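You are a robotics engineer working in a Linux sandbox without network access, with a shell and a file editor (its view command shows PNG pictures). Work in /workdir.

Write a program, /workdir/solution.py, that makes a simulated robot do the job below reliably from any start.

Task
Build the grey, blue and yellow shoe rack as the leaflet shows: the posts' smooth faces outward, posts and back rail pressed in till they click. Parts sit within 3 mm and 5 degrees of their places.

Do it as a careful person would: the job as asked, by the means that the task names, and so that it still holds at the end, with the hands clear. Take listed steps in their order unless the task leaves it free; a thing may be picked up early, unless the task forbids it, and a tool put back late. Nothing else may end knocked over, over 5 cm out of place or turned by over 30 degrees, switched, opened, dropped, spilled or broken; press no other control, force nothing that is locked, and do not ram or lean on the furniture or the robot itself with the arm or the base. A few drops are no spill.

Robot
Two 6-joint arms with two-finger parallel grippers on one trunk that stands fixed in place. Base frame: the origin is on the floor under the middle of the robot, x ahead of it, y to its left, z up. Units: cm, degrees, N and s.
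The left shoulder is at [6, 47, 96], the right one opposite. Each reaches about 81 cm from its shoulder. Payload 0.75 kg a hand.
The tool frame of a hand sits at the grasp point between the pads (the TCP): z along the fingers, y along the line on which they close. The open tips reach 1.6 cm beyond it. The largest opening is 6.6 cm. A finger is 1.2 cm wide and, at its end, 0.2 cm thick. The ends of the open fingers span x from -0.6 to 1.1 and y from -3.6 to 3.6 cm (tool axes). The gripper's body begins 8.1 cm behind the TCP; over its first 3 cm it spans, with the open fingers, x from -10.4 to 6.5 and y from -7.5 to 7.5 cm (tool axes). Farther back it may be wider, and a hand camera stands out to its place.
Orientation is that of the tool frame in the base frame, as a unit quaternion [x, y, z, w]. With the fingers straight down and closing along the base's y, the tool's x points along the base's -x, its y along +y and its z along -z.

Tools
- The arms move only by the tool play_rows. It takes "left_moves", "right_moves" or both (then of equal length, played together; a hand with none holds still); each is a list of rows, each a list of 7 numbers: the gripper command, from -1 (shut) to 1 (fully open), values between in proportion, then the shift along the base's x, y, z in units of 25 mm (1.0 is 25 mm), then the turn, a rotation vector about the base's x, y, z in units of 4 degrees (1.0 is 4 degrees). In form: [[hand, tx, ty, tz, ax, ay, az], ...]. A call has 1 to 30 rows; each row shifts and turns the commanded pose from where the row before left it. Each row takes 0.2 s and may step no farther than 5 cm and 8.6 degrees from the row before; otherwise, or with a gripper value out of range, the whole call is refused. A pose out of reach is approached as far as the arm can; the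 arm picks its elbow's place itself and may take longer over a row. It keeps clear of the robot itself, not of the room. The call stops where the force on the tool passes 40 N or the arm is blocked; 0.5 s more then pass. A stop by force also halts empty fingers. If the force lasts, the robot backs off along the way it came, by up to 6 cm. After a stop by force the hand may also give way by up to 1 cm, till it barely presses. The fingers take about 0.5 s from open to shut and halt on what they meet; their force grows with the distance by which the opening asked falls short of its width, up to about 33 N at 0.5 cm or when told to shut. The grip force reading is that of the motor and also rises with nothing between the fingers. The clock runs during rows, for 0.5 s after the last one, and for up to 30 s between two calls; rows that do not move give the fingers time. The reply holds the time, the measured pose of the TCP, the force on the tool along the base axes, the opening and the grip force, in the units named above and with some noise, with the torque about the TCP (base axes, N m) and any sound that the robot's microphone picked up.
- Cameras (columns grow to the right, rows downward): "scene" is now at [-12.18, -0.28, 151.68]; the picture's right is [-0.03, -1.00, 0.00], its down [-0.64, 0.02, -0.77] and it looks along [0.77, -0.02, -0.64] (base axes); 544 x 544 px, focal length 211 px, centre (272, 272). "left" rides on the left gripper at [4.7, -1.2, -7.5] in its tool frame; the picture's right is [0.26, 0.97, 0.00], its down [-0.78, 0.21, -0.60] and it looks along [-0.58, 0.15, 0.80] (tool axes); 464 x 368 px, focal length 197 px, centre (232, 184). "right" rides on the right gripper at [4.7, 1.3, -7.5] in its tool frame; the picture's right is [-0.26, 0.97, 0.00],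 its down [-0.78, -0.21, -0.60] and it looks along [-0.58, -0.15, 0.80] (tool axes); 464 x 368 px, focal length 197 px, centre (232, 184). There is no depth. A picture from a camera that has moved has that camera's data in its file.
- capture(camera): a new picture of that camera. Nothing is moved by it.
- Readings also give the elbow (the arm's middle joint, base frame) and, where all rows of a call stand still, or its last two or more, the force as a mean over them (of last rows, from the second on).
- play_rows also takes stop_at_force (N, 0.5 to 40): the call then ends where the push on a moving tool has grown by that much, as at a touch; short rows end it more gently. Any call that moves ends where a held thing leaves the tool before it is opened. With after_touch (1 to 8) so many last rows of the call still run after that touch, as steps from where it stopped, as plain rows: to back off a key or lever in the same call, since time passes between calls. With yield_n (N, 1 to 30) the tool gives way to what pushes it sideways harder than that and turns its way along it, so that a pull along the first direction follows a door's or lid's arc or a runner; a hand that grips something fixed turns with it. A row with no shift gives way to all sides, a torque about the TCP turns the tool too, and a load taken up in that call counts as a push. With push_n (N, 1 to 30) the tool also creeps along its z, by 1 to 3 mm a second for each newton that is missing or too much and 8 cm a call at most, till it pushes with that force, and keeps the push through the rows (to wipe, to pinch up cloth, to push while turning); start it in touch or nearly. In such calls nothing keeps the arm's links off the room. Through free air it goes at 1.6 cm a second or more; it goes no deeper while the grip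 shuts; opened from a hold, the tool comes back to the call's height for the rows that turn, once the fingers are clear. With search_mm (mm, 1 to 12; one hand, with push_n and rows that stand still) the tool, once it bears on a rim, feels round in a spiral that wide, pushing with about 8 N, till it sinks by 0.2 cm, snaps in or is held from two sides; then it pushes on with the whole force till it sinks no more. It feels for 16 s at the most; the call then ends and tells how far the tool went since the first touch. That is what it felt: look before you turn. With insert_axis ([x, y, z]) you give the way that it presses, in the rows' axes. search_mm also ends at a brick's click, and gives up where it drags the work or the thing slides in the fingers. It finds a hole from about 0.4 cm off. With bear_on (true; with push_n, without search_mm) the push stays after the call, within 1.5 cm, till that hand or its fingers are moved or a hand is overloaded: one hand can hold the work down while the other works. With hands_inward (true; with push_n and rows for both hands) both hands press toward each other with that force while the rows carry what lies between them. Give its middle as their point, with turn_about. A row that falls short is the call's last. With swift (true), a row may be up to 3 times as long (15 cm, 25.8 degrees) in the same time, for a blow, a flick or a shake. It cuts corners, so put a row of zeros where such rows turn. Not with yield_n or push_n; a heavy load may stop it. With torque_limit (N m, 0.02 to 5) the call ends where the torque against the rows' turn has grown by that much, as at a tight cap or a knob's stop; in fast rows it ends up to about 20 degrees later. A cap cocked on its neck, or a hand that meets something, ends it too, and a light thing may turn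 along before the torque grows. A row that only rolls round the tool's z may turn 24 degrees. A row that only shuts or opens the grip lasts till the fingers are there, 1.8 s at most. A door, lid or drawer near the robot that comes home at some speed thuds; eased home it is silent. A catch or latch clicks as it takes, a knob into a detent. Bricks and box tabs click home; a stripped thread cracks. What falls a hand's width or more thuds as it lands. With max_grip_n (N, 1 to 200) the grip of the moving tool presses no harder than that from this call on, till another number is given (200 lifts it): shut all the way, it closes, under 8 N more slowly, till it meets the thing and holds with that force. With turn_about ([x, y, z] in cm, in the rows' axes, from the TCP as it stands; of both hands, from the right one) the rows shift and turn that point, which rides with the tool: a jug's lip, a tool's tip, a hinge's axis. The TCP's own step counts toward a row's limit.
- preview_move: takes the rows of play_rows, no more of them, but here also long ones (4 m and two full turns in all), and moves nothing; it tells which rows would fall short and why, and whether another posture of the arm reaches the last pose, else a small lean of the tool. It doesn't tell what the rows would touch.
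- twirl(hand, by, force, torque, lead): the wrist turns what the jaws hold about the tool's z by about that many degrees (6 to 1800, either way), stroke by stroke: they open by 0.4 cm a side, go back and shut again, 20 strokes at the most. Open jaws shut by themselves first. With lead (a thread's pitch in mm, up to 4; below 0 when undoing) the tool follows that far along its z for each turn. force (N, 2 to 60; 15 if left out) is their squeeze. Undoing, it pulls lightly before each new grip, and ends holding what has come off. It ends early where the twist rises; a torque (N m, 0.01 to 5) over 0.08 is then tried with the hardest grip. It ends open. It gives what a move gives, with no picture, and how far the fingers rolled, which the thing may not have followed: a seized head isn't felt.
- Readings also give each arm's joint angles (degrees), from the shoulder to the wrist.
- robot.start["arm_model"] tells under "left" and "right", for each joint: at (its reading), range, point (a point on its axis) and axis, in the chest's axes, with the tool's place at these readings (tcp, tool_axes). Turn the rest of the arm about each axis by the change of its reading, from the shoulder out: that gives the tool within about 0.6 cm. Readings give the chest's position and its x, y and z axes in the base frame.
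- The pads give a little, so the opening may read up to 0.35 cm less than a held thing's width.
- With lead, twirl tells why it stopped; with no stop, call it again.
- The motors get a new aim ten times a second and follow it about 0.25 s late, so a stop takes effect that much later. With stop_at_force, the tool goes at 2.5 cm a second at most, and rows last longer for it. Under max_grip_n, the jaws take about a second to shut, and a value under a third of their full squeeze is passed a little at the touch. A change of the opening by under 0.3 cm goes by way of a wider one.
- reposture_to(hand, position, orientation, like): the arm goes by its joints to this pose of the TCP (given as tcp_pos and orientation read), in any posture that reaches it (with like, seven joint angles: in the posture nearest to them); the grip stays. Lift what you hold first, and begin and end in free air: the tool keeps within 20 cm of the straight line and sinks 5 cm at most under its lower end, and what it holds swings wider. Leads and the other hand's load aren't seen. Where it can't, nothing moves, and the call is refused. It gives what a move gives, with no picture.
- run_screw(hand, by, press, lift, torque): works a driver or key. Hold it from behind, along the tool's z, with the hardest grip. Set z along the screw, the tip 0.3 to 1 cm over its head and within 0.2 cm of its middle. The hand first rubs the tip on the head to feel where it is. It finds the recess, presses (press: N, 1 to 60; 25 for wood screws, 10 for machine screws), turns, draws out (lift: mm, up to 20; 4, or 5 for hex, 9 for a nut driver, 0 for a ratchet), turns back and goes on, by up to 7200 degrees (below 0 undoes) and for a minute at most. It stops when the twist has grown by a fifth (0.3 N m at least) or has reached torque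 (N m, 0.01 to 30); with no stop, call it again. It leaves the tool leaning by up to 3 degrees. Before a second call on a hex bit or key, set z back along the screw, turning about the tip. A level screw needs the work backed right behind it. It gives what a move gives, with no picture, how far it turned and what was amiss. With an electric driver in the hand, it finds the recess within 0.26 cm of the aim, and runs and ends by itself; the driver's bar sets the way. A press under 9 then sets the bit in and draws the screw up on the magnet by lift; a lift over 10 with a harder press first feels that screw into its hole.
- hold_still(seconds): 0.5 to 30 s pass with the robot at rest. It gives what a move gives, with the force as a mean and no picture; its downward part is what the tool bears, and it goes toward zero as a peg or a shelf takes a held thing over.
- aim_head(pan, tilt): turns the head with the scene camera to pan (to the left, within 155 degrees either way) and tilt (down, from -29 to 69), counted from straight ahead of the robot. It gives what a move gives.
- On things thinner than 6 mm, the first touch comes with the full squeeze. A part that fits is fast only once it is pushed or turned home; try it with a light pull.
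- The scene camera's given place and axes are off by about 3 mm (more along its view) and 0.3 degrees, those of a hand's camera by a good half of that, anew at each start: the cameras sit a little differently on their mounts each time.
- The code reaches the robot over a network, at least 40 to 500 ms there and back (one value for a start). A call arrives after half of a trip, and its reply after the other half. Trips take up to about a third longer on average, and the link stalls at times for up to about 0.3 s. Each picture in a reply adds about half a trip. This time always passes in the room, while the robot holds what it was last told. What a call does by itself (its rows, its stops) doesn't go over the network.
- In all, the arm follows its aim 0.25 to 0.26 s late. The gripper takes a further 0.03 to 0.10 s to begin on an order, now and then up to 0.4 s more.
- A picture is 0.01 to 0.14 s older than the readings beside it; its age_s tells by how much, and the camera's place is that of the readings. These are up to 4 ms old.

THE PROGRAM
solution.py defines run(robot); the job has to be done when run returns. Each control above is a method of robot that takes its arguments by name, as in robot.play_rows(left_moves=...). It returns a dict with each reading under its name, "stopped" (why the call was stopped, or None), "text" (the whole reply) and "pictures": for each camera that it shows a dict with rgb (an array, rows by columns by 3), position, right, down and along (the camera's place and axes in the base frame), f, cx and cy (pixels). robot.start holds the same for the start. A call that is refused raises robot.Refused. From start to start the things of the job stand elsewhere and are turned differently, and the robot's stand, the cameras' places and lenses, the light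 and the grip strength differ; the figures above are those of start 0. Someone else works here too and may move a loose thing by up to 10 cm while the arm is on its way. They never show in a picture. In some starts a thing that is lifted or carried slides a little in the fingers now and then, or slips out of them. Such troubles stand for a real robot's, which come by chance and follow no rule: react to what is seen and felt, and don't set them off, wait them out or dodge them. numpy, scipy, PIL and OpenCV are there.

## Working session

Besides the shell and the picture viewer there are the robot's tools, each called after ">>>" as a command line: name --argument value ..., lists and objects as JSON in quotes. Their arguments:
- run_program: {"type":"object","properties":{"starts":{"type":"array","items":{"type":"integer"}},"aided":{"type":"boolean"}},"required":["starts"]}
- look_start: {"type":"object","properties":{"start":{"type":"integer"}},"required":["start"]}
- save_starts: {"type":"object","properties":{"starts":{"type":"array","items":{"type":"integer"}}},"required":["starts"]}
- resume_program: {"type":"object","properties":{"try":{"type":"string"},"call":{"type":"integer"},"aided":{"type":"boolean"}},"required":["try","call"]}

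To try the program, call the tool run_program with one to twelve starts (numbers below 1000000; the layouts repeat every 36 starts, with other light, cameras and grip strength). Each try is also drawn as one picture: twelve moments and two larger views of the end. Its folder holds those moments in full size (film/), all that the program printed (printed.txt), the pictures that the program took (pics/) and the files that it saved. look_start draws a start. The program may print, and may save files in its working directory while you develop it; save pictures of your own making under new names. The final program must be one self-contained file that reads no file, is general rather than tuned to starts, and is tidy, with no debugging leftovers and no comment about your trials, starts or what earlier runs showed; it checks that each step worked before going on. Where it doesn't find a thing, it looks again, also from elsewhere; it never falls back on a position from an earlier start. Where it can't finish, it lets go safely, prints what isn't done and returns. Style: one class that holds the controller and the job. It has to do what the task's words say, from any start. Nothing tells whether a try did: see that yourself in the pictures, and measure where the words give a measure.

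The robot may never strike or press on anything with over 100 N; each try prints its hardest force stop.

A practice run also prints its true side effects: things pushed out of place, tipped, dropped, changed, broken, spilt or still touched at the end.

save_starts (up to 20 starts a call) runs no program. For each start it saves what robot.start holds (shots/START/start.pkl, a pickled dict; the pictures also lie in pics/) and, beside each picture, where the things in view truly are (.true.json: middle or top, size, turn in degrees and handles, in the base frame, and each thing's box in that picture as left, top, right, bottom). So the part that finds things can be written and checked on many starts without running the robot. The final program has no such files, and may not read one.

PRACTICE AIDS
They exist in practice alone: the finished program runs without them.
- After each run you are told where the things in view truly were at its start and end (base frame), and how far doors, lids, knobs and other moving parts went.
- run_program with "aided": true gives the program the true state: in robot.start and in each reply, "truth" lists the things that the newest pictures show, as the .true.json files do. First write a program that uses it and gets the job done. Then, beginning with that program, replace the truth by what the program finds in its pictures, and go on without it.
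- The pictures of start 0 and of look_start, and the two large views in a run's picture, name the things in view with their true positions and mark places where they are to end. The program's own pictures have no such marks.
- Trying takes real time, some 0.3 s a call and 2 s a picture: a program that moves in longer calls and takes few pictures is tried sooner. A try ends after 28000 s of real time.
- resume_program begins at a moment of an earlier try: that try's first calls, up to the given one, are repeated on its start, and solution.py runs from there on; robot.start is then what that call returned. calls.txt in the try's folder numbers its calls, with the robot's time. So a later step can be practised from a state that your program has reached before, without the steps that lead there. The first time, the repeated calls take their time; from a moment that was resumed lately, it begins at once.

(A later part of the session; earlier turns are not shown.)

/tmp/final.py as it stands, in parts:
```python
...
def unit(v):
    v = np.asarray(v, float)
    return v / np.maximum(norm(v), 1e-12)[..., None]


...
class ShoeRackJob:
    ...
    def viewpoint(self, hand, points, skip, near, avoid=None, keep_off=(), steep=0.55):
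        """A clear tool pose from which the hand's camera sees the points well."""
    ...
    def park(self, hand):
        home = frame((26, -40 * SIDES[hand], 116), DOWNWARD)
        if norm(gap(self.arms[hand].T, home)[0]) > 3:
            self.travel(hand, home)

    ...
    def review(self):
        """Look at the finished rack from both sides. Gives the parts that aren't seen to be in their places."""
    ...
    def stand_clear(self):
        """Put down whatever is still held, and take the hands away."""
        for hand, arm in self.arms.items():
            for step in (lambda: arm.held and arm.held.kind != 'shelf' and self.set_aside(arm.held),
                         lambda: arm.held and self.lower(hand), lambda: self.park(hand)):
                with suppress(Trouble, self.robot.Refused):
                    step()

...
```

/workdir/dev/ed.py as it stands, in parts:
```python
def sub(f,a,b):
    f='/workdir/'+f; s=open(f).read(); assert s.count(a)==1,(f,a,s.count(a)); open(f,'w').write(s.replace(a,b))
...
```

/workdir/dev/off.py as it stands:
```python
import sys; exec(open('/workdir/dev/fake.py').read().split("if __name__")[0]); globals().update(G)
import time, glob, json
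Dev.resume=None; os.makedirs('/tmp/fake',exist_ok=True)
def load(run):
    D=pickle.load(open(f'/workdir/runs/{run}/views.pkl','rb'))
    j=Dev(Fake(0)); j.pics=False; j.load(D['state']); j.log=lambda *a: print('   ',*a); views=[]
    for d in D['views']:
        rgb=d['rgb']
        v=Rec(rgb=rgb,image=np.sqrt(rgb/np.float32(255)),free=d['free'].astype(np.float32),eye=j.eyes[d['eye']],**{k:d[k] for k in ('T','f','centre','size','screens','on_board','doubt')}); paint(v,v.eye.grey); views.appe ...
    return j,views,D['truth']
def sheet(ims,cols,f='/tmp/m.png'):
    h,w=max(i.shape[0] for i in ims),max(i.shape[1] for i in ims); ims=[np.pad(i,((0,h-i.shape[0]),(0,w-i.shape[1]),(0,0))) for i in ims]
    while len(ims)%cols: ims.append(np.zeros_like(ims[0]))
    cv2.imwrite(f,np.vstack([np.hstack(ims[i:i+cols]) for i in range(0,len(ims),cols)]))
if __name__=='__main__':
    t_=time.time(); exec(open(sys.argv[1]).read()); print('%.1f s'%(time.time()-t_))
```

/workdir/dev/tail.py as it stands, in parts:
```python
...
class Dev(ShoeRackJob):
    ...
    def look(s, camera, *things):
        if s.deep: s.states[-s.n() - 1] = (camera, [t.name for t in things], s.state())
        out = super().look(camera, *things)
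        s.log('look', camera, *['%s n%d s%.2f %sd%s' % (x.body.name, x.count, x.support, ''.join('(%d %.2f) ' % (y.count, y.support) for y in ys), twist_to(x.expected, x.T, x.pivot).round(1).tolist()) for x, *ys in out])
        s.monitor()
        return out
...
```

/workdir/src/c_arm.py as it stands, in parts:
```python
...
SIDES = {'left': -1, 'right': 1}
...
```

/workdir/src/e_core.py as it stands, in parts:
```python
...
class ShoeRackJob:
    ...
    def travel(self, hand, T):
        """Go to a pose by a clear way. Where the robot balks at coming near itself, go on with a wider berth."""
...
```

```bash
cd /workdir; cat src/k_base.py
```

```text
    # ------------------------------------------------------------ placing the grey shelf

    def base_course(self):
        """Poses by way of which the grey shelf gets to where both arms can build on it; none if it is there already."""
        now, on_board = self.pose(self.base), self.board.T
        home = on_board @ upright(-4, np.clip(-on_board[1, 3], -3, 3), THICK, 90)
        turn, course = gap(now, home)[1], [now]
        if norm(turn) > 11:
            # Only midway between the holders do its corners pass them.
            pivot = apply(on_board, (-4 - np.clip(on_board[0, 3] - 49, 0, 4), 0.3, THICK))
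            centred = frame(pivot, now[:3, :3])
            course += [centred] * int(np.any(np.abs(pivot - now[:3, 3]) > (2.5, 1.3, 1)))
            course += [moved(centred, turn=turn * k) for k in np.linspace(0, 1, int(norm(turn) / 15) + 2)[1:]]
        return course[1:] + [home] * int(norm(gap(course[-1], home)[0]) > 2)

    def in_the_way(self):
        """The loose parts that the grey shelf would meet on its course, or that the rack would make hard to get at."""
        poses = [self.pose(self.base), *self.base_course()]
        slabs = [carried(between(A, B, k), self.base.solid) for A, B in zip(poses, poses[1:]) for k in (0, 0.3, 0.7, 1)]
        found = []
        for thing in self.loose_parts():
            if norm(gap(inv(self.board.T) @ self.pose(thing), HOLDERS[thing.name])[0]) > 1.5:
                spheres = beads(carried(self.pose(thing), thing.solid))
                room = lambda solid: clearance(spheres[None, :, :3], spheres[:, 3], solid, 6)[0]
                met = slabs and room(joined(slabs)) < 1.2
                shut_in = thing.colour != 'grey' and room(carried(poses[-1], self.base.solid)) < 5
                if met or shut_in or self.holder(thing):
                    found.append(thing)
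        return sorted(found, key=lambda thing: not self.holder(thing))

    def set_aside(self, thing):
        """Lay a loose part down on the bare table beyond the board's right end, where it is easy to take again."""
        count, spine, spheres = 1500, KINDS[thing.kind].spine[:3, :3], beads(thing.solid, 0.55)
        faces = spin(2, 180 * self.rng.integers(2, size=count) + (90 if thing.kind == 'rail' else 0))
        resting = spin(2, self.rng.uniform(0, 360, count)) @ rot((0, 90, 0)) @ faces
        # It may be let go a little askew, and settles by itself.
        askew = self.rng.normal(size=(count, 2))
        spots = apply(self.board.T, self.rng.uniform((-8, -74, 0), (16, -52, 0), (count, 3)))
        resting, poses = (frame(spots, R @ spine.T) @ frame(-thing.middle)
                          for R in (resting, resting @ spin(2, 20 * askew[:, 0]) @ spin(0, 8 * askew[:, 1])))
        for T in (resting, poses):
            T[:, 2, 3] += TABLE - apply(T, thing.shape.V)[..., 2].min(1)
        others = joined(self.solids([thing.name, *SIDES]).values())
        free = np.flatnonzero(clearance(apply(poses, spheres[:, :3]), spheres[:, 3], others, 5) > 4.5)
        hand = self.fetch(thing, [[frame(1.5 * EZ) @ T] for T in resting[free[:16]]])
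        tools, riders = poses[free] @ inv(thing.T), self.riders(hand)
        rise = TABLE - (apply(tools, riders[:, :3])[..., 2] - riders[:, 3]).min(1)
        tools[:, 2, 3] += np.clip(rise, 0, 1.5)
        cost = self.tool_costs(hand, thing, [frame(0.5 * EZ), frame(4 * EZ)], tools,
                               np.full(len(free), grips_of(thing.kind).width[thing.grip]))
        cost += norm(askew[free]) + rise
        cost = {k: cost[k] + self.pick_costs(hand, thing, 0, resting[free[k]])[0].min() for k in np.argsort(cost)[:20]}
        k = min(cost, key=cost.get)
        if not np.isfinite(cost[k]):
            raise Trouble(f'there is no spot for the {thing.name}')
        self.travel(hand, frame(4 * EZ) @ tools[k])
        self.slide(hand, frame(0.3 * EZ) @ tools[k], 0.5, stop_at_force=10)
        self.rest(thing, resting[free[k]], spread(0.5, 6))
        self.let_go(hand)
        self.confirm(hand, thing)

    def fingertips(self, hand, count=400, lean=45):
        """Random poses of the shut hand, tips down and its lowest point at the origin; and its spheres in each."""
        R = Rotation.from_rotvec(self.rng.uniform(-lean, lean, (count, 3)) * (1, 1, 0), degrees=True).as_matrix()
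        R, spheres = R @ DOWNWARD @ spin(2, self.rng.uniform(0, 360, count)), hand_spheres(hand, 0.0)
        points, radii = apply(frame(rotation=R), spheres[:, :3]), spheres[:, 3]
        lowest = (points[..., 2] - radii).argmin(1)
        tips = points[np.arange(count), lowest] - np.outer(radii[lowest], EZ)
        points = points - tips[:, None]
        keep = (points[..., 2] - radii)[:, spheres[:, 2] < -3].min(1) > 1.8
        return frame(-tips, R)[keep], points[keep], radii

    def drag(self, thing, points, shifts, force=4):
        """Press the shut fingertips on one of some points on top of a resting thing, and draw it along by the first
        of the shifts that can be made."""
        T = self.pose(thing)
        for (count, lean, give), shift in product(((400, 45, 0), (4000, 70, 0.5)), shifts):
            way, choices = [frame(step) @ T for step in (3 * EZ, 0.4 * EZ, shift + 0.4 * EZ, shift + 3 * EZ)], []
            for hand in (hand for hand in SIDES if not self.arms[hand].held):
                tools = (frame(np.array(points)[:, None]) @ self.fingertips(hand, count, lean)[0]).reshape(-1, 4, 4)
                cost = self.tool_costs(hand, thing, way, inv(T) @ tools, np.full(len(tools), -OPENING), give)
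                cost += 3 * (1 + tools[:, 2, 2])
                cost += 0.15 * norm(np.cross(backed(tools, -1.6)[:, :3, 3] - self.centre(thing), unit(shift)))
                choices.append((cost.min(), hand, inv(T) @ tools[cost.argmin()]))
            cost, hand, tool = min(choices, key=lambda choice: choice[0])
            if np.isfinite(cost):
                break
        else:
            raise Trouble(f'the {thing.name} lies where no hand can move it')
        self.log('drag', hand, thing.name, shift, (T @ tool)[:3, 2])
        self.park(other(hand))
        self.shape_hand(hand, 0)
        self.travel(hand, frame(3 * EZ) @ T @ tool)
        self.confirm(hand, thing)
        self.slide(hand, frame(0.3 * EZ) @ self.pose(thing) @ tool, 0.7, stop_at_force=12)
        self.push(hand, self.arms[hand].T, force, 1)
        start = self.arms[hand].T
        self.push(hand, moved(start, shift), force, 0.6)
        gone = gap(start, self.arms[hand].T)[0] * (0.85, 0.85, 0)
        self.rest(thing, moved(self.pose(thing), gone), spread(0.03, 0.03))
        self.lift(hand, 6)
        self.unsettle(thing, 3)
        self.confirm(hand, thing)
        self.log('dragged', *gap(T, self.pose(thing)))

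    def coax(self, thing):
        """Drag a part that can't be gripped where it lies toward where it can."""
        T, spheres = self.pose(thing), beads(thing.solid, 0.38)
        points, solid = apply(T, spheres[:, :3]), self.obstacles([thing.name, *SIDES])
        room = lambda shift: clearance((points + shift + 0.4 * EZ)[None], spheres[:, 3], solid)[0]
        shifts = [length * rot((0, 0, angle)) @ EX for length in (4, 8, 12) for angle in range(0, 360, 30)]
        least = min(room(0), 0.2) - 0.15
        shifts = [shift for shift in shifts if all(room(k * shift) > least for k in (0.2, 0.4, 0.7, 1))]
        costs = [min(self.pick_costs(hand, thing, 1, frame(shift) @ T)[0].min() for hand in SIDES) + norm(shift) / 6
                 for shift in shifts]
        tops = [points[np.argmax(points[:, 2] - 3 * norm((points - spot)[:, :2]))] + 0.38 * EZ
                for spot in apply(T @ KINDS[thing.kind].spine, np.outer((-5, -2.5, 0, 2.5, 5), EZ))]
        self.drag(thing, tops, [shifts[k] for k in np.argsort(costs) if np.isfinite(costs[k])])

    def bearings(self, poses, edge, offsets):
        """For each hand, tool poses by which the shut fingertips come to bear on opposite edges of the grey shelf,
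        go with it through the poses and leave it; None if the arms can't."""
        options = {}
        for hand, k, along in zip(SIDES, (edge, edge + 2), offsets):
            side, (tools, points, radii) = upright(0, 0, 0, 90 * k), self.fingertips(hand)
            above = np.maximum(points[..., 2] + 0.55 - THICK, 0)
            out = np.where(above < radii, np.sqrt(np.abs(radii ** 2 - above ** 2)) - points[..., 0], -np.inf).max(1)
            places = np.outer((DEEP if k % 2 else WIDE) + out - 0.45, EX) + (0, along, 0.55 - THICK)
            tools = side @ frame(places) @ tools
            beside = lambda pose, rise: pose @ frame(1.5 * side[:3, 0] + rise * EZ)
            way = [beside(poses[0], 4), beside(poses[0], 0), *poses, beside(poses[-1], 0), beside(poses[-1], 4)]
            cost = self.tool_costs(hand, self.base, way, tools, np.full(len(tools), -OPENING))
            cost += 3 * (1 + tools[:, 2, 2])
            options[hand] = [np.array(way) @ tools[i] for i in np.argsort(cost)[:8] if np.isfinite(cost[i])]
            if not options[hand]:
                return None
        for i, k in sorted(np.ndindex(len(options['left']), len(options['right'])), key=sum):
            left, right = options['left'][i], options['right'][k]
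            if all(room_for('left', joints_for('left', A[None]), hand_spheres('left', 0.0),
                            whole_arm('right', B, 0.0))[0] > 2 for A, B in zip(left, right)):
                return {'left': left, 'right': right}
        return None

    def turn_base(self, ends):
        """Turn the grey shelf between the fingertips of both hands, to the first of the poses that they can reach."""
        now = self.pose(self.base)
        for end in ends:
            shift, turn = gap(now, end)
            poses = [moved(now, shift * min(3 * k, 1), turn * k) for k in np.linspace(0, 1, 7)]
            offsets = np.sign(turn[2]) * np.array([(6.5, 6.5), (3.5, 3.5), (9, 9), (0, 9), (9, 0)])
            ways = next(filter(None, (self.bearings(poses, edge, pair) for pair in offsets for edge in range(4))), None)
            if ways:
                break
        else:
            raise Trouble('the grey shelf cannot be taken between the hands')
        self.log('shove', shift, turn[2], {hand: (way[2][:3, 3], way[2][:3, 2]) for hand, way in ways.items()})
        self.park('right')
        for hand, way in ways.items():
            self.shape_hand(hand, 0)
            self.travel(hand, way[0])
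        for hand in ways:
            self.confirm(hand, self.base)
        if norm(gap(now, self.pose(self.base))[0]) > 1.5:
            return
        ways = {hand: self.pose(self.base) @ inv(now) @ way for hand, way in ways.items()}
        for hand, way in ways.items():
            self.settle(hand, way[0], tries=1)
            self.slide(hand, way[1], 1, stop_at_force=12)
            self.settle(hand, way[1], 0.2, 1)
        counts, rows = [3] + [int(norm(turn) / 18) + 1] * 6 + [2, 3], {}
        for hand, way in ways.items():
            path = [between(A, B, (k + 1) / count) for A, B, count in zip(way[1:], way[2:], counts)
                    for k in range(count)]
            rows[hand] = self.rows_along(hand, joints_for(hand, np.array(path)))
        longest = max(map(len, rows.values()))
        stopped = self.play({hand: some + some[-1:] * (longest - len(some)) for hand, some in rows.items()})
        self.rest(self.base, between(now, end, 0.5 if stopped else 1),
                  spread((1.2, 1.2, 0.03), (0.03, 0.03, 15 if stopped else 6)))
        self.confirm('scene', self.base)
        self.unsettle(self.base, 1)
        self.confirm('left', self.base)
        self.log('shoved', *gap(end, self.pose(self.base)), stopped)

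    def place_base(self):
        """Clear the way for the grey shelf, and slide and turn it to where the rack can be built."""
        for thing in self.in_the_way():
            if self.holder(thing) or self.can_pick(thing, 3, self.pose(thing)):
                self.set_aside(thing)
        for _ in range(14):
            now, course = self.pose(self.base), self.base_course()
            if not course:
                self.base.fitted = True
                return
            shift, turn = gap(now, course[0])
            if norm(turn) < 1 or len(course) == 1 and norm(shift) > 2:
                self.drag(self.base, [now[:3, 3] + k * unit(shift) * (1, 1, 0) for k in (0, 4)],
                          [k * shift * (1, 1, 0) for k in (1, 0.5)])
            else:
                self.turn_base([pose for pose in course[4::-1] if norm(gap(course[0], pose)[0]) < 0.1])
        raise Trouble('the grey shelf does not get to its place')

    # ------------------------------------------------------------ the job as a whole

    def inspect(self, part):
        """Find out how a part sits in the fingers: it may have slid, swung between the pads, or rolled."""
        arm = part.parent
        rolls = range(0, 360, 45) if abs(arm.width - part.width) > 0.5 else (-30, 0, 30)
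        part.known, part.width = True, arm.width
        views = [self.view_of(other(arm.name), self.centre(part), 23) for _ in range(3)]
        views.append(self.anchor(self.snap(arm.name)))
        poses = [moved(self.pose(part), turn=swing * arm.T[:3, 1], about=arm.T[:3, 3]) for swing in range(-60, 61, 15)]
        if part.kind == 'shelf':
            best = max((self.fit(views, part, T, spread(1.5, 6)) for T in poses), key=lambda fit: fit.support)
        else:
            spines = [T @ KINDS[part.kind].spine for T in [self.pose(part), *poses]]
            best = self.turned_fits(views, part, spines, (0,), rolls)[0]
        self.log('inspect', best.support, *gap(self.pose(part), best.T))
        if best.support > 0.5:
            self.hold_at(part, inv(arm.T) @ best.T)

    def recover(self):
        """After a mishap get the hands clear, and find again whatever was lost."""
        for hand, arm in self.arms.items():
            solid = self.obstacles([hand, arm.held and arm.held.name])
            if room_for(hand, arm.q[None], self.riders(hand), solid)[0] < 1.5:
                if arm.held:
                    self.lift(hand, 3)
                else:
                    self.let_go(hand)
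        for hand, arm in self.arms.items():
            if not arm.held:
                self.park(hand)
        self.unsettle(self.base, 1)
        self.unsettle(self.board, 1)
        if not self.base.known:
            self.find_base(self.snap('scene'))
        for thing in self.things.values():
            if not thing.known and self.holder(thing):
                self.inspect(thing)
            elif not thing.known:
                self.unseen = TABLE + 12
                try:
                    (self.find_shelf if thing.kind == 'shelf' else self.find)(thing, [self.anchor(self.snap('scene'))])
                finally:
                    self.unseen = TABLE

    def persist(self, step, done, recover=True):
        """Take a step till it is done, recovering from what goes wrong on the way."""
        mishaps, shaken = 0, False
        while shaken or not done():
            try:
                if shaken:
                    self.recover()
                    shaken = False
                else:
                    step()
            except (Trouble, self.robot.Refused) as trouble:
                self.log('TROUBLE', trouble)
                mishaps, shaken = mishaps + 1, recover
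                if mishaps >= 10:
                    raise Trouble(str(trouble)) from trouble

    def build(self):
        """Build the rack in the leaflet's order."""
        self.persist(self.place_base, lambda: self.base.fitted)
        below = self.base
        for colour, above in (('grey', 'blue shelf'), ('blue', 'yellow shelf')):
            for kind, site in (('corner post', corner_site), ('side post', side_site)):
                posts = [self.things[f'{colour} {kind} {k}'] for k in (1, 2)]
                self.persist(lambda: self.mount(posts, [site(1), site(-1)], below),
                             lambda: all(post.fitted for post in posts))
            shelf = self.things[above]
            self.persist(lambda: self.lay_shelf(shelf, below), lambda: shelf.fitted)
            below = shelf
        rail = self.things['yellow rail']
        self.persist(lambda: self.mount([rail], [frame((0, DEEP, 0))], below), lambda: rail.fitted)

    def review(self):
        """Look at the finished rack from both sides. Gives the parts that aren't seen to be in their places."""
        parts = self.rack()
        points, seen = np.array([self.centre(part) for part in parts]), set()
        for hand in SIDES:
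            self.park(hand)
        for near, hand in product((34, 48), SIDES):
            before = unit(points.mean(0) - self.arms[hand].T[:3, 3])
            self.travel(hand, self.viewpoint(hand, points, [], near, 0.7 * before, steep=0.25))
            seen |= {s.body for s, *_ in self.look(hand, *parts) if s.count >= 15 and s.support >= 0.5}
        return [part.name for part in parts if part not in seen]

    def stand_clear(self):
        """Put down whatever is still held, and take the hands away."""
        for hand, arm in self.arms.items():
            for step in (lambda: arm.held and arm.held.kind != 'shelf' and self.set_aside(arm.held),
                         lambda: arm.held and self.lower(hand), lambda: self.park(hand)):
                with suppress(Trouble, self.robot.Refused):
                    step()

    def lower(self, hand):
        """Lower what a hand holds onto whatever is below it, and let go."""
        arm = self.arms[hand]
        part, spheres, solid = arm.held, self.riders(hand), self.obstacles([hand, arm.held.name])
        drops = np.arange(0, 60, 0.5)
        room = room_for(hand, joints_for(hand, frame(np.outer(-drops, EZ)) @ arm.T), spheres, solid)
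        self.slide(hand, moved(arm.T, -drops[np.argmax(room < 0.1)] * EZ), stop_at_force=10)
        self.attach(part, self.board)
        self.let_go(hand)

    def work(self):
        """Do the job, or as much of it as can be done."""
        try:
            self.persist(self.survey, lambda: self.unseen == TABLE, recover=False)
            self.build()
        except Trouble as trouble:
            left = [thing.name for thing in self.things.values() if not thing.fitted and thing is not self.board]
            print(f'Not finished, since {trouble}. Not in place: {", ".join(left)}.')
            self.stand_clear()
            return
        with suppress(Trouble, self.robot.Refused):
            unsure = self.review()
            print(f'The rack is built, but these are not seen in place: {", ".join(unsure)}.' if unsure
                  else 'The rack is built.')
```

```bash
cd /workdir; cat src/c_arm.py; cat dev/tail.py; cat dev/x12.py dev/mk.sh dev/dry2.sh dev/final.py
```

```text
# ---------------------------------------------------------------- the arms

SIDES = {'left': -1, 'right': 1}
DOWNWARD = np.diag([-1.0, 1, -1])
UPPER, FORE, HAND = np.array([5.95, 0, 30.0]), 30.0, 19.98
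# The wrist is kept bent to one side, so that every tool pose has one posture.
LOW = np.array([-80, -75, 42, -172, 12, -172.0])
HIGH = np.array([115, 68, 168, 172, 122, 172.0])
# Joint readings that a row may ask for without falling short.
STOPS = np.array([[-173, -102, 16, -173, -103, -173], [173, 69, 176, 173, 124.5, 173]])


def other(hand):
    return 'left' if hand == 'right' else 'right'


def shoulder(hand):
    return np.array([6.0, -47.0 * SIDES[hand], 96.0])


# The platform, the mast, and the arms' mounts.
BODY = joined([boxes([(-40, 22, -62, 62, 0, 84), (-40, -4, -18, 18, 84, 165)]),
               *[boxes([(-11, 11, -11, 11, -12, -9.5), (-7, 7, -7, 7, -12, 7)], frame(shoulder(hand)))
                 for hand in SIDES]])


def spin(axis, angle):
    """Rotation matrices about a coordinate axis for an array of angles in degrees."""
    angle = np.radians(angle)
    R = np.zeros(np.shape(angle) + (3, 3))
    i, j = (axis + 1) % 3, (axis + 2) % 3
    R[..., axis, axis] = 1
    R[..., i, i] = R[..., j, j] = np.cos(angle)
    R[..., j, i] = np.sin(angle)
    R[..., i, j] = -R[..., j, i]
    return R


def links(hand, q):
    """Joint axes, joint places, elbow, wrist and tool pose for joint angles (any leading shape)."""
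    q, s = np.asarray(q, float), SIDES[hand]
    waist = spin(2, s * q[..., 0])
    upper = waist @ spin(1, q[..., 1])
    fore = upper @ spin(1, q[..., 2])
    rolled = fore @ spin(2, s * q[..., 3])
    tool = rolled @ spin(1, q[..., 4]) @ spin(2, s * q[..., 5])
    elbow = shoulder(hand) + upper @ UPPER
    wrist = elbow + FORE * fore[..., 2]
    base = np.broadcast_to(shoulder(hand), elbow.shape)
    axes = np.stack([s * waist[..., 2], waist[..., 1], waist[..., 1], s * fore[..., 2], rolled[..., 1],
                     s * tool[..., 2]], -2)
    places = np.stack([base, base, elbow, wrist, wrist, wrist], -2)
    return Rec(axes=axes, places=places, elbow=elbow, wrist=wrist, T=frame(wrist + HAND * tool[..., 2], tool))


def joints_for(hand, T):
    """Joint angles for tool poses (any leading shape); see slack for whether they can be taken."""
    s, R = SIDES[hand], T[..., :3, :3]
    w = T[..., :3, 3] - HAND * R[..., 2] - shoulder(hand)
    upper, offset = norm(UPPER), np.arctan2(UPPER[0], UPPER[2])
    bend = np.arccos(np.clip((norm(w) ** 2 - upper ** 2 - FORE ** 2) / (2 * upper * FORE), -1, 1))
    waist = np.degrees(np.arctan2(w[..., 1], w[..., 0]))
    lift = np.arctan2(norm(w[..., :2]), w[..., 2]) - np.arctan2(FORE * np.sin(bend), upper + FORE * np.cos(bend))
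    M = np.swapaxes(spin(2, waist) @ spin(1, np.degrees(lift + bend)), -1, -2) @ R
    rest = np.degrees([lift - offset, bend + offset, s * np.arctan2(M[..., 1, 2], M[..., 0, 2]),
                       np.arccos(np.clip(M[..., 2, 2], -1, 1)), s * np.arctan2(M[..., 2, 1], -M[..., 2, 0])])
    return np.stack([s * waist, *rest], -1)


def slack(q):
    """Degrees left to the nearest limit; below zero the posture is out of reach."""
    return np.minimum(q - LOW, HIGH - q).min(-1)


def hand_solid(hand, width):
    """Fingers, gripper body and cameras in the tool frame."""
    finger = np.array([(-0.6, 1.05, 0, 0.5, 0.4, 1.6), (-1.15, 1.45, 0, 1.0, -1.0, 0.4),
                       (-1.7, 2.0, 0, 1.6, -2.8, -1.0), (-2.5, 2.6, 0.2, 2.4, -8.1, -2.8)])
    finger[:, 2:4] += width / 2
    y = 1.3 * SIDES[hand]
    body = [(-2.3, 2.3, -7.5, 7.5, -11.3, -8.1), (-11.5, -2.3, -2.4, 2.4, -14, -8.6),
            (2.3, 6.7, y - 1.6, y + 1.6, -10.2, -7.1), (-3, 3, -3, 3, -22.5, -11.3)]
    return boxes([*finger, *finger * (1, 1, -1, -1, 1, 1), *body])


def limb_solid(hand, q):
    """Forearm and upper arm in the base frame."""
    arm = links(hand, q)
    fore, upper = (np.column_stack([np.cross(arm.axes[1], way), arm.axes[1], way])
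                   for way in (unit(arm.wrist - arm.elbow), unit(arm.elbow - shoulder(hand))))
    return joined([boxes((-3, 3, -3.5, 3.5, -3, 32), frame(arm.elbow, fore)),
                   boxes((-5, 4, -5, 5, 0, 33), frame(shoulder(hand), upper))])


def whole_arm(hand, T, width, grow=0.0):
    return joined([carried(T, hand_solid(hand, width), grow), limb_solid(hand, joints_for(hand, T))])


def room_for(hand, q, spheres, solid, limit=4.0):
    """Clearance from a solid of the arm at the postures q; spheres are those that ride with the tool."""
    arm = links(hand, q)
    along = np.linspace(0, 1, 9)[:, None]
    points = np.concatenate([apply(arm.T, spheres[:, :3]),
                             arm.elbow[:, None] + along * (arm.wrist - arm.elbow)[:, None]], 1)
    return clearance(points, np.r_[spheres[:, 3], np.full(9, 3.8)], solid, limit)


def strides(a, b, length):
    """Postures from a to b, so spaced that nothing on the arm goes much farther than length between two."""
    count = int(np.ceil(norm((b - a) * (0.9, 0.9, 0.7, 0.35, 0.45, 0.25)) / length))
    return np.linspace(a, b, max(count, 1) + 1)


def route(hand, start, goal, room, rng, trials=1500):
    """Postures that lead from start to goal with clearance, or None; room(q) gives the clearance of postures.
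    Two trees grow toward each other. Less clearance is asked for near tight ends, and if they fail to meet."""
    ends, weights, margin = np.array([start, goal]), np.array([0.9, 0.9, 0.7, 0.3, 0.4, 0.2]), 2.5
    tight = np.minimum(room(ends), margin) - 0.35

    def advance(a, b):
        """The free part of the straight way from a to b, and whether that is all of it."""
        q = strides(a, b, 1.5)
        for first in range(0, len(q), 16):
            some = q[first:first + 16]
            away = np.maximum(norm((some[:, None] - ends) * weights) - 2, 0)
            free = room(some) >= np.minimum(margin, (tight + 0.1 * away).min(1))
            if not free.all():
                return q[:first + free.argmin()], False
        return q, True

    def grow(tree, target):
        """Add a branch toward the target. Gives the way to its end from the root, and whether it got there."""
        way = tree[norm((np.array([way[-1] for way in tree]) - target) * weights).argmin()]
        q, arrived = advance(way[-1], target)
        if arrived or len(q) > 3:
            tree.append(way + [q[-1 if arrived else -2]])
            return tree[-1], arrived
        return None, False

    trees = [[start]], [[goal]]
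    for trial in range(trials):
        margin, own, far = max(2.5 - 0.5 * (trial // 150), 1.0), trees[trial % 2], trees[1 - trial % 2]
        target = own[rng.integers(len(own))][-1]
        if not trial:
            target = goal
        elif rng.uniform() < 0.6:
            size = rng.uniform(0.15, 1)
            T = links(hand, target).T @ frame(-12 * size * rng.uniform() * EZ)
            T = moved(T, size * (rng.normal(size=3) * 7 + (-3, 0, 16)), size * rng.normal(size=3) * 12)
            target = joints_for(hand, T)
        else:
            toward = rng.uniform() * (far[rng.integers(len(far))][-1] - target)
            target = target + toward + rng.normal(size=6) * 9 / weights
        way, _ = grow(own, np.clip(target, LOW + 2, HIGH - 2) if trial else target)
        rest, met = grow(far, way[-1]) if way else (None, False)
        if met:
            stops = (way + rest[-2::-1])[::-1 if trial % 2 else 1]
            for _ in range(2):
                marks = np.vstack([strides(a, b, 14)[:-1] for a, b in zip(stops, stops[1:])] + [goal])
                stops, k = [start], 0
                while k < len(marks) - 1:
                    k = next(i for i in range(len(marks) - 1, k, -1) if i == k + 1 or advance(marks[k], marks[i])[1])
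                    stops.append(marks[k])
            return stops
    return None


# ================================================================ development aids
import pickle, time, os, traceback
np.set_printoptions(precision=2, suppress=True, linewidth=170)
cv2.setNumThreads(1)
import sys, types
sys.modules['recmod'] = types.ModuleType('recmod'); sys.modules['recmod'].Rec = Rec; Rec.__module__ = 'recmod'
CENTRE = {'corner post': (-2.0, 0, 6.49), 'rail': (0, -1.85, 1.53), 'side post': (-0.38, 0, 6.49), 'shelf': (0, 0, -0.85)}
DOWN = np.diag([-1., 1, -1])


class Recorder:
    cap = 950
    def __init__(s, robot):
        s.robot, s.start, s.calls, s.Refused = robot, robot.start, [], robot.Refused
        s.truth = {}; s.alltruth = []; s.note(robot.start)
    def note(s, r):
        if r.get('truth'):
            s.truth = r['truth']
            for t in s.truth:
                if 'centre' in t and not any(t['name'] == u['name'] and norm(np.subtract(t['centre'], u['centre'])) < .3 for u in s.alltruth): s.alltruth.append(t)
    def __getattr__(s, name):
        def call(**k):
            if len(s.calls) >= s.cap: raise KeyError('too many calls')
            r = getattr(s.robot, name)(**k); s.note(r)
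            s.calls.append((name, k, {a: ({c: {x: y for x, y in p.items() if x != 'rgb'} for c, p in b.items()} if a == 'pictures' else b) for a, b in r.items()}))
            return r
        return call


def extra(reply):
    return ' | '.join(l for l in reply['text'].split('\n') if not l.startswith(('left_', 'right_', 'chest', 'head pan', 'time_s', 'left joints', 'right joints')))


def draw(v, items, sc=1, gam=0.8):
    im = (255 * (v.rgb[:, :, ::-1] / 255.) ** gam).astype(np.uint8)
    im[v.free < 0.5] //= 2
    im = cv2.resize(im, None, fx=sc, fy=sc, interpolation=cv2.INTER_CUBIC)
    for body, T, col in items:
        s = outline(v, body, T, 3 / sc); X, uv, n, _ = placed(v, T, s, np.zeros(3))
        p = np.round((uv[s.kind != 1] + 0.5) * sc - 0.5).astype(int); im[p[:, 1], p[:, 0]] = col
    return im


class Dev(ShoeRackJob):
    pics = deep = True
    def __init__(s, robot):
        s.seen = []; s.t0 = time.process_time(); s.view_items = None
        s.states = {}; s.n0 = 0
        if s.resume:
            s.robot, s.rng = Recorder(robot), np.random.default_rng(1); s.n0 = s.resume[1]
            st = pickle.load(open('/workdir/runs/%s/log.pkl' % s.resume[0], 'rb'))['states']; s.load(st[s.n0] if s.n0 in st else st[-s.n0 - 1][2]); s.reply = robot.start
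        else: super().__init__(Recorder(robot))
    resume = None
    def state(s):
        keep = {k: v for k, v in vars(s).items() if k not in ('robot', 'rng', 'seen', 't0', 'view_items', 'states', 'n0', 'reply', 'log')}
        heavy = [(n, {k: vars(n).pop(k) for k in ('shape', 'solid', 'picture') if k in vars(n)}) for n in s.nodes]
        out = pickle.dumps(keep)
        for n, h in heavy: vars(n).update(h)
        return out
    def load(s, state):
        vars(s).update(pickle.loads(state))
        for t in s.things.values():
            t.shape, t.solid = KINDS[t.kind].shape, KINDS[t.kind].solid
            vars(t).setdefault('blame', 0.0); vars(t).setdefault('misses', 0); vars(t).setdefault('suspect', False); vars(t).setdefault('face', 0.0)
        for a in s.arms.values(): vars(a).setdefault('pressed', False)
    def mark(s, *a):
        s.states[s.n()] = s.state(); s.log('MARK', *a)
    def n(s): return len(s.robot.calls) + s.n0
    def sight(s, view, things, *a, **k):
        out = super().sight(view, things, *a, **k)
        arm = view.eye.parent
        s.seen.append(dict(n=s.n(), cam=view.eye.name.split()[0], T=view.T, post=s.pose(view.eye), mount=view.eye.mount, grey=view.eye.grey,
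                           arms={h: (a.q, a.side, a.width, a.held and a.held.name) for h, a in s.arms.items()},
                           sights=[dict(name=x.body.name, T=x.T, expected=x.expected, pivot=x.pivot, info=x.info, pull=x.pull, support=x.support, count=x.count, holes=x.holes) for x in out]))
        if s.pics:
            items = [(x.body, x.T, (0, 0, 255) if x.support >= .55 else (255, 0, 255)) for x in out]
            s.view_items = items + (s.view_items[1] if s.view_items and s.view_items[0] is view else []); im = draw(view, s.view_items); s.view_items = (view, s.view_items)
            os.makedirs('dbg', exist_ok=True); cv2.imwrite('dbg/%03d.jpg' % s.n(), im, [cv2.IMWRITE_JPEG_QUALITY, 92])
        return out
    def log(s, *a):
        with open('notes.txt', 'a') as f: print('[%d]' % s.n(), *a, file=f)
    def look(s, camera, *things):
        if s.deep: s.states[-s.n() - 1] = (camera, [t.name for t in things], s.state())
        out = super().look(camera, *things)
        s.log('look', camera, *['%s n%d s%.2f %sd%s' % (x.body.name, x.count, x.support, ''.join('(%d %.2f) ' % (y.count, y.support) for y in ys), twist_to(x.expected, x.T, x.pivot).round(1).tolist()) for x, *ys in out])
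        s.monitor()
        return out
    def monitor(s):
        tr = [t for t in s.robot.truth if 'centre' in t]; b = [t for t in tr if t['name'] == 'rack parts board']
        if not b: return
        off = np.r_[s.board.T[:2, 3] - b[0]['centre'][:2], s.board.T[2, 3] - 74.9]; last = vars(Dev).get('last') or {}; Dev.last = last
        mine = [(th, apply(s.pose(th), CENTRE[th.kind]) - off) for th in s.things.values() if th.kind != 'board']
        for t in tr:
            nm = t['name'].replace('back ', '').replace('rack ', ''); c = [(norm(c - t['centre']), th, c) for th, c in mine if th.name.startswith(nm)]
            if not c: continue
            e, th, c = min(c, key=lambda x: x[0])
            if abs(e - last.get(th.name, 0)) > 1.2: last[th.name] = e; s.log('TRUTH', th.name, 'known' if th.known else 'lost', s.holder(th), 'off', (t['centre'] - c).round(1), 'tilt', t.get('tilt'))
    def verdict(s):
        tr = {}
        for name, k, r in s.robot.calls[-12:]:
            for t in r.get('truth') or []:
                if 'centre' in t: tr[t['name'], tuple(np.round(np.array(t['centre']) / 4))] = t
        g = [t for t in tr.values() if t['name'] == 'grey rack shelf']
        if not g: return
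        B = upright(*g[0]['centre'], g[0]['yaw']) @ frame((0, 0, THICK / 2)); out = {}
        for th in s.things.values():
            if th.fitted and th is not s.base:
                z = {'grey': 0, 'blue': 1, 'yellow': 2}[th.colour] * (POST + THICK)
                site = frame() if th.kind == 'shelf' else min([corner_site(1), corner_site(-1), side_site(1), side_site(-1), frame((0, DEEP, 0))], key=lambda T: norm(T[:3, 3] - th.T[:3, 3]))
                c = apply(B @ frame((0, 0, z)) @ site, CENTRE[th.kind]); ts = [t for t in tr.values() if th.name.startswith(t['name'].replace('back ', '').replace('rack ', '')) and norm(c - t['centre']) < 5]
                out[th.name] = (norm(c - ts[-1]['centre']), ts[-1].get('tilt'), abs(wrap(ts[-1]['yaw'] - g[0]['yaw'] - yaw_of(site) + 45 * ('corner' in th.name)))) if ts else (9, 9, 9)
        worst = np.max(list(out.values()), 0); s.log('VERDICT', len(out), worst, 'OK' if len(out) == 11 and np.all(worst < (0.4, 3, 4.5)) else 'BAD %s' % out)
    def play(s, moves, **o):
        try: return super().play(moves, **o)
        finally:
            if extra(s.reply) or s.reply['stopped']: s.log('SHORT' if 'out of reach' in s.reply['text'] else 'play', *moves, len(list(moves.values())[0]), o, extra(s.reply).replace('out of reach, approached as far as the arm can', '')[:220])
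    def take(s, thing, step):
        g = grips_of(thing.kind); T = s.pose(thing) @ step.tool
        s.log('take', step.hand, thing.name, g.T[step.grip][:3, 3].round(1), g.T[step.grip][:3, 2].round(1), g.width[step.grip], 'at', T[:3, 3].round(), T[:3, 2].round(1))
        try: super().take(thing, step)
        finally: s.log('  width', s.arms[step.hand].width)
    def mount(s, parts, *a): s.mark('mount', parts[0].name); s.dump(True); super().mount(parts, *a)
    def lay_shelf(s, shelf, *a): s.mark('lay', shelf.name); super().lay_shelf(shelf, *a)
    def place_base(s): s.mark('base'); super().place_base()
    def set_aside(s, t): s.mark('aside', t.name); super().set_aside(t)
    def press_in(s, part, *a): s.mark('press', part.name); super().press_in(part, *a)
    def travel(s, hand, T, *a):
        try: super().travel(hand, T, *a)
        except Trouble as e:
            if 'no way' in str(e):
                arm = s.arms[hand]; sol = s.solids([hand, arm.held and arm.held.name]); sol['keep'] = s.keep_out(); sol['table'] = boxes([(25, 120, -110, 110, 0, s.unseen)]); sol['body'] = boxes([(-40, 22, -62, 62, 0, 84), (-40, -4, -18, 18, 84, 165)])
                for q in (arm.q, joints_for(hand, T)):
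                    r = {n: room_for(hand, q[None], s.riders(hand), so)[0] for n, so in sol.items()}; s.log('   noway', links(hand, q).T[:3, 3].round(), q.round(), {n: round(float(v), 1) for n, v in r.items() if v < 2.5})
            raise
    def survey(s): super().survey(); s.errors()
    def recover(s): s.mark('recover'); super().recover()
    def snap(s, camera):
        v = super().snap(camera)
        if s.pics: os.makedirs('dbg', exist_ok=True); cv2.imwrite('dbg/%03d.png' % s.n(), v.rgb[:, :, ::-1].astype(np.uint8))
        return v
    def dump(s, quiet=False):
        pickle.dump(dict(calls=s.robot.calls, seen=s.seen, states=s.states, n0=s.n0, things={n: s.pose(t) for n, t in s.things.items()}), open('log.pkl', 'wb'))
        quiet or print('cpu %.0f s, %d calls, time %.0f' % (time.process_time() - s.t0, s.n(), s.reply['time_s']))
    def errors(s):
        tr = s.robot.alltruth; b = [t for t in tr if t['name'] == 'rack parts board']
        if not b: return
        off = np.r_[s.board.T[:2, 3] - b[0]['centre'][:2], s.board.T[2, 3] - 74.9]
        for th in s.things.values():
            if th.kind in ('corner post', 'rail') and th.known and norm(th.T[:3, 3] - HOLDERS[th.name][:3, 3]) > .5:
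                c = apply(s.pose(th), {'corner post': (-2.0, 0, 6.49), 'rail': (0, -1.85, 1.53)}[th.kind]) - off
                t = min([t for t in tr if t['name'].replace('back ', '') in th.name], key=lambda t: norm(c - t['centre']))
                s.log('ERR', th.name, '%.1f tilt %.0f/%d yaw %.0f/%d' % (norm(c - t['centre']), tilt_of(s.pose(th)), t['tilt'], yaw_of(s.pose(th)), t['yaw']))
    def keep(s, views, name='views.pkl'):
        out = [dict(rgb=v.rgb.astype(np.uint8), free=v.free > .5, eye=v.eye.name.split()[0], **{k: getattr(v, k) for k in ('T', 'f', 'centre', 'size', 'screens', 'on_board', 'doubt')}) for v in views]
        pickle.dump(dict(views=out, state=s.state(), truth=s.robot.alltruth), open(name, 'wb'))


def run(robot):
    job = Exp(robot)
    try:
        job.go()
    except Exception:
        job.log(traceback.format_exc()[-1500:]); print(traceback.format_exc().split('\n')[-2])
    job.dump()
class Exp(Dev):
    def go(s):
        if s.resume: s.recover()
        s.work(); s.verdict()
#!/bin/bash
# mk.sh experiment-file : build a development solution.py
cd /workdir; cat src/*.py dev/tail.py "$@" > solution.py; python3 -c "import ast;ast.parse(open('solution.py').read())"
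#!/bin/bash
cd /workdir; (timeout 500 python3 dev/dry.py "NS=($1,); exec(open('/tmp/d.py').read())" > /tmp/o1 2>&1 &  timeout 500 python3 dev/dry.py "NS=($2,); exec(open('/tmp/d.py').read())" > /tmp/o2 2>&1; wait); cat /tmp/o1 /tmp/o2 | cut -c1-200
import glob, re, ast, sys
src = ''.join(open(f).read() for f in sorted(glob.glob('/workdir/src/*.py')))
src = ''.join(l for l in src.splitlines(True) if not re.match(r'\s*self\.log\(', l) and not l.rstrip().endswith('# dev'))
head = '''"""Build the grey, blue and yellow shoe rack with two arms.

The cameras are fitted to models of the kit's parts, and a Kalman filter joins what they show with the arms'
readings. The robot finds every part, turns the grey shelf so that both arms reach it, and then builds upward:
four posts, a shelf, four posts, a shelf, and the back rail. A post or rail is passed from hand to hand till it
is held right, watched by the other hand's camera, and pressed in till its click is heard. Every step is checked;
a part that has slipped or been moved is looked for again. Units are cm, degrees and N, in the base frame.
"""
'''
tail = '''

def run(robot):
    ShoeRackJob(robot).work()
'''
out = head + src.rstrip('\n') + '\n' + tail
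ast.parse(out)
assert 'self.log' not in out
open(sys.argv[1] if len(sys.argv) > 1 else '/workdir/solution.py', 'w').write(out)
print(len(out.splitlines()), 'lines; longest', max(map(len, out.splitlines())))
```

```bash
cd /workdir; cat dev/dry.py dev/fake.py dev/plan.py dev/nt.sh
```

```text
# kinematic dry run without vision
exec(open('/workdir/dev/plan.py').read().split("if __name__=='__main__':\n    t_=time.time(); exec(sys")[0])
os.chdir('/tmp/fake'); G['FRICTION']*=0
class Dry(Dev):
    pics=deep=False; verbose=False
    def look(s,c,*t): return []
    def snap(s,c): raise KeyError('snap')
    def log(s,*a):
        s.lines=getattr(s,'lines',[])+[(s.n(),a)]
        if s.verbose: print('   [%d]'%s.n(),*a,flush=True)
        if a[0]=='TROUBLE':
            for n,b in [l for l in s.lines if l[1][0] not in ('  width','landed','released')][-s.tail:]: print('   [%d]'%n,*b)
            print('   ',[f.name for f in traceback.extract_tb(a[1].__traceback__)]); raise KeyError(str(a[1]))
    tail=7
    def mark(s,*a): s.log('MARK',*a)
    def dump(s,*a): pass
    def set_grip(s,h,w,**o):
        s.fake.wid[h]=w if w else getattr(s,'expect',0); super().set_grip(h,w,**o)
    def take(s,th,st):
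        s.expect=grips_of(th.kind).width[st.grip]; s.takes+=1
        try: super().take(th,st)
        finally: s.expect=0
    def draw_in(s,part,place,entry): s.slide(part.parent.name,place@inv(part.T)); return True
    def follow(s,h,path,**o):
        r=super().follow(h,path,**o)
        if o.get('push_n')==2: s.slide(h,moved(s.arms[h].T,-1.2*EZ))
        return r
    def travel(s,*a):
        t0=time.time(); n=len(s.robot.calls); super().travel(*a); s.tt=getattr(s,'tt',[])+[(time.time()-t0,sum(len(v) for c in s.robot.calls[n:] for v in c[1].values()))]
    def plan_grips(s,th,*a,**k):
        p=super().plan_grips(th,*a,**k)
        if p and 'most' not in k: s.log('plan',show(s,th,p))
        return p
    def turn_base(s,c): s.shoves+=1; super().turn_base(c)
    def drag(s,*c): s.shoves+=10; super().drag(*c)
class F2(Fake):
    def play_rows(s,**k):
        r=super().play_rows(**k)
        for h in SIDES: r[h+'_width']=s.r[h+'_width']=s.wid[h]
        return r
def dry(j,verbose=False):
    d=Dry(F2(0)); d.fake=f=d.robot.robot; f.wid={h:6.6 for h in SIDES}; d.load(j.state()); d.verbose=verbose; d.takes=d.shoves=0; d.unseen=TABLE
    for h,a in d.arms.items():
        f.r[h+'_tcp_pos']=a.read[:3,3]; f.r[h+'_orientation']=Rot.from_matrix(a.read[:3,:3]).as_quat(); f.r[h+'_width']=6.6
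    for t in d.things.values(): t.misses=0
    return d
if __name__=='__main__':
    t_=time.time(); exec(sys.argv[1]); print('%.1f s'%(time.time()-t_))
"""kinematic dry run with stale pictures: catches coding errors before using the simulator"""
import sys,pickle,json,numpy as np,os
G={}; exec(compile(open('/workdir/solution.py').read(),'solution.py','exec'),G)
Rot=G['Rotation']
class Fake:
    class Refused(Exception): pass
    def __init__(s,n):
        s.start=pickle.load(open(f'/workdir/shots/{n}/start.pkl','rb')); s.start['truth']=json.load(open(f'/workdir/shots/{n}/pics/000_scene.true.json'))['things']
        s.r={k:v for k,v in s.start.items() if k!='pictures'}; s.r['stopped']=None; s.r['text']=''
        s.mount={h:G['inv'](s.T(h))@G['camera_pose'](s.start['pictures'][h]) for h in ('left','right')}
    def T(s,h): return G['frame'](s.r[h+'_tcp_pos'],Rot.from_quat(s.r[h+'_orientation']).as_matrix())
    def play_rows(s,**k):
        for h in ('left','right'):
            for row in k.get(h+'_moves',[]):
                assert np.linalg.norm(row[1:4])<=2 and np.linalg.norm(row[4:])<=2.15,row
                T=G['moved'](s.T(h),2.5*np.array(row[1:4]),4*np.array(row[4:]))
                s.r[h+'_tcp_pos']=T[:3,3]; s.r[h+'_orientation']=Rot.from_matrix(T[:3,:3]).as_quat(); s.r[h+'_width']=max((row[0]+1)*3.3,0.6); s.r['time_s']+=0.2
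        return dict(s.r)
    def aim_head(s,**k): return dict(s.r)
    def hold_still(s,**k): return dict(s.r)
    def capture(s,camera):
        p=dict(s.start['pictures'][camera])
        if camera!='scene':
            C=s.T(camera)@s.mount[camera]; p.update(position=C[:3,3],right=C[:3,0],down=C[:3,1],along=C[:3,2])
        return {'pictures':{camera:p},'truth':[]}
if __name__=='__main__':
    os.makedirs('/tmp/fake',exist_ok=True); os.chdir('/tmp/fake')
    G['run'](Fake(int(sys.argv[1])))
exec(open('/workdir/dev/off.py').read().split("if __name__=='__main__':\n    t_")[0])
def show(j,th,plan):
    g=grips_of(th.kind); return '%.1f '%plan.cost+' > '.join('%s(%.0f,%.0f,%.0f|%s w%.0f)'%(h[0],*g.T[i][:3,3],' '.join('%.1f'%v for v in g.T[i][:3,2]),g.width[i]) for h,i in [(x.hand,x.grip) for x in plan.steps])
def state(run,n=None):
    j=Dev(Fake(0)); j.pics=False; j.log=lambda *a: 0
    if n is None: j.load(pickle.load(open(f'/workdir/runs/{run}/views.pkl','rb'))['state'])
    else: S=pickle.load(open(f'/workdir/runs/{run}/log.pkl','rb'))['states']; j.load(S[n] if n in S else S[-n-1][2])
    return j
def holders(bx,by):
    j=state('026_start5'); j.board.T=upright(bx,by,74.9)
    for n,T in HOLDERS.items(): j.things[n].T=T
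    return j
def goals_for(th,T): return [T,T@leant(KINDS[th.kind].entries[0],.5)] if th.kind!='shelf' else [T,frame(3*EZ)@T]
def sim(j,tag,verbose=False,dx=-4,dy=3,yaw=90):
    W=j.board.T; j.base.T=upright(dx,np.clip(-W[1,3],-dy,dy),1.7,yaw); S=j.pose(j.base); out=[]
    def do(names,sites):
        names=list(names); sites=list(sites)
        while names:
            best=None
            for nm in names:
                for i,T in enumerate(sites):
                    try: p=j.plan_grips(j.things[nm],goals_for(j.things[nm],T))
                    except Trouble: continue
                    if best is None or p.cost<best[0].cost: best=p,nm,i
            if best is None:
                nm,i=names[0],0; th=j.things[nm]; pick=min(j.pick_costs(h,th,3)[0].min() for h in SIDES); put=min(j.tool_costs(h,th,goals_for(th,sites[0]),grips_of(th.kind).T,grips_of(th.kind).width).min() for h in SIDES)
                out.append(' -%s%s'%('p' if pick>99 else '-','g' if put>99 else '-')); verbose and print(' ',nm,'none')
            else: p,nm,i=best; out.append('%4.1f'%p.cost); verbose and print(' ',nm,(inv(W)@sites[i])[:2,3].round(),show(j,j.things[nm],p))
            j.things[nm].T=inv(W)@sites.pop(i); names.remove(nm)
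    for c,nx in (('grey','blue'),('blue','yellow')):
        do([f'{c} corner post {i}' for i in (1,2)],[S@corner_site(s) for s in (1,-1)])
        do([f'{c} side post {i}' for i in (1,2)],[S@side_site(s) for s in (1,-1)])
        S=S@frame((0,0,14.83)); do([nx+' shelf'],[S]); out.append('|')
    do(['yellow rail'],[S@frame((0,DEEP,0))])
    print(tag,W[:2,3].round(0),' '.join(out),flush=True)
if __name__=='__main__':
    t_=time.time(); exec(sys.argv[1]); print('%.1f s'%(time.time()-t_))
#!/bin/bash
# nt.sh run [from [to]] : notes without the routine lines; X= extra pattern to drop, ALL=1 keeps looks
for r in /workdir/runs/$1; do echo "== $(basename $r)"; sed -E 's/\{.*\}//; s/(force )?stops so far: [0-9]*, the hardest at [0-9]* N//; s/  */ /g' $r/notes.txt | awk -F'[][]' -v a=${2:-0} -v b=${3:-99999} '/^\[/{on=($2>=a&&$2<=b)} /^\[/&&on' | grep -v -E "play (left|right)?( right)? *\|? *$|${X:-zzz}" | ([ -n "$ALL" ] && cat || grep -v -E "\] (look|holder|lines|orient| stroke|stroke|upright|play)") | cut -c1-${W:-130}; done
```

```bash
cd /workdir; python3 - <<'E'
exec(open('/workdir/dev/ed.py').read())
sub('k_base',"""            print(f'Not finished, since {trouble}. Not in place: {", ".join(left)}.')
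            self.stand_clear()
            return
        with suppress(Trouble, self.robot.Refused):
            unsure = self.review()
            print(f'The rack is built, but these are not seen in place: {", ".join(unsure)}.' if unsure
                  else 'The rack is built.')
""","""            print(f'Not finished, since {trouble}. Not in place: {", ".join(left)}.')
        else:
            unsure = self.review()
            print(f'The rack is built, but these are not seen in place: {", ".join(unsure)}.' if unsure
                  else 'The rack is built.')
        self.stand_clear()
""")
sub('k_base',"""        for hand in SIDES:
            self.park(hand)
        for near, hand in product((34, 48), SIDES):
            before = unit(points.mean(0) - self.arms[hand].T[:3, 3])
            self.travel(hand, self.viewpoint(hand, points, [], near, 0.7 * before, steep=0.25))
            seen |= {s.body for s, *_ in self.look(hand, *parts) if s.count >= 15 and s.support >= 0.5}
""","""        self.stand_clear()
        for near, hand in product((34, 48), SIDES):
            with suppress(Trouble, self.robot.Refused):
                before = unit(points.mean(0) - self.arms[hand].T[:3, 3])
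                self.travel(hand, self.viewpoint(hand, points, [], near, 0.7 * before, steep=0.25))
                seen |= {s.body for s, *_ in self.look(hand, *parts) if s.count >= 15 and s.support >= 0.5}
""")
E
cat dev/ed.py; cat /tmp/d.py; dev/mk.sh dev/x12.py && time dev/dry2.sh 29,0,5,21,22 19,11,25,26,32
```

```text
def sub(f,a,b):
    f='/workdir/'+f; s=open(f).read(); assert s.count(a)==1,(f,a,s.count(a)); open(f,'w').write(s.replace(a,b))
def between(f,a,b,new):
    f='/workdir/'+f; s=open(f).read(); i=s.index(a); j=s.index(b,i) if b else len(s); open(f,'w').write(s[:i]+new+s[j:])
for n in NS:
    d=dry(state('026_start%d'%n)); t0=time.time(); r=''
    try: d.build()
    except KeyError as e: r='FAIL %s'%e
    print(n,r,'shoves',d.shoves,'takes',d.takes,'calls',d.n(),'%.0f s'%(time.time()-t0),'travel cpu sum %.0f max %.0f rows mean %.0f max %d'%(*(f(d.tt,0)[i] for i,f in ((0,np.sum),(0,np.max),(1,np.mean),(1,np.max))),),flush=True)
29  shoves 11 takes 21 calls 323 29 s travel cpu sum 7 max 1 rows mean 28 max 78
0  shoves 23 takes 24 calls 364 12 s travel cpu sum 4 max 0 rows mean 27 max 55
5  shoves 23 takes 20 calls 330 16 s travel cpu sum 9 max 2 rows mean 27 max 82
21  shoves 12 takes 19 calls 300 12 s travel cpu sum 4 max 0 rows mean 26 max 53
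22  shoves 10 takes 24 calls 336 13 s travel cpu sum 4 max 0 rows mean 26 max 66
82.0 s
19  shoves 22 takes 22 calls 338 21 s travel cpu sum 6 max 1 rows mean 27 max 78
11  shoves 22 takes 24 calls 357 13 s travel cpu sum 5 max 1 rows mean 28 max 78
25  shoves 23 takes 29 calls 406 15 s travel cpu sum 6 max 1 rows mean 26 max 70
26  shoves 32 takes 30 calls 433 22 s travel cpu sum 8 max 1 rows mean 29 max 64
32  shoves 10 takes 22 calls 323 13 s travel cpu sum 7 max 1 rows mean 29 max 77
85.2 sTraceback (most recent call last):
  File "<stdin>", line 2, in <module>
  File "<string>", line 2, in sub
FileNotFoundError: [Errno 2] No such file or directory: '/workdir/k_base'

real	1m26.060s
user	2m44.843s
sys	0m1.346s
```

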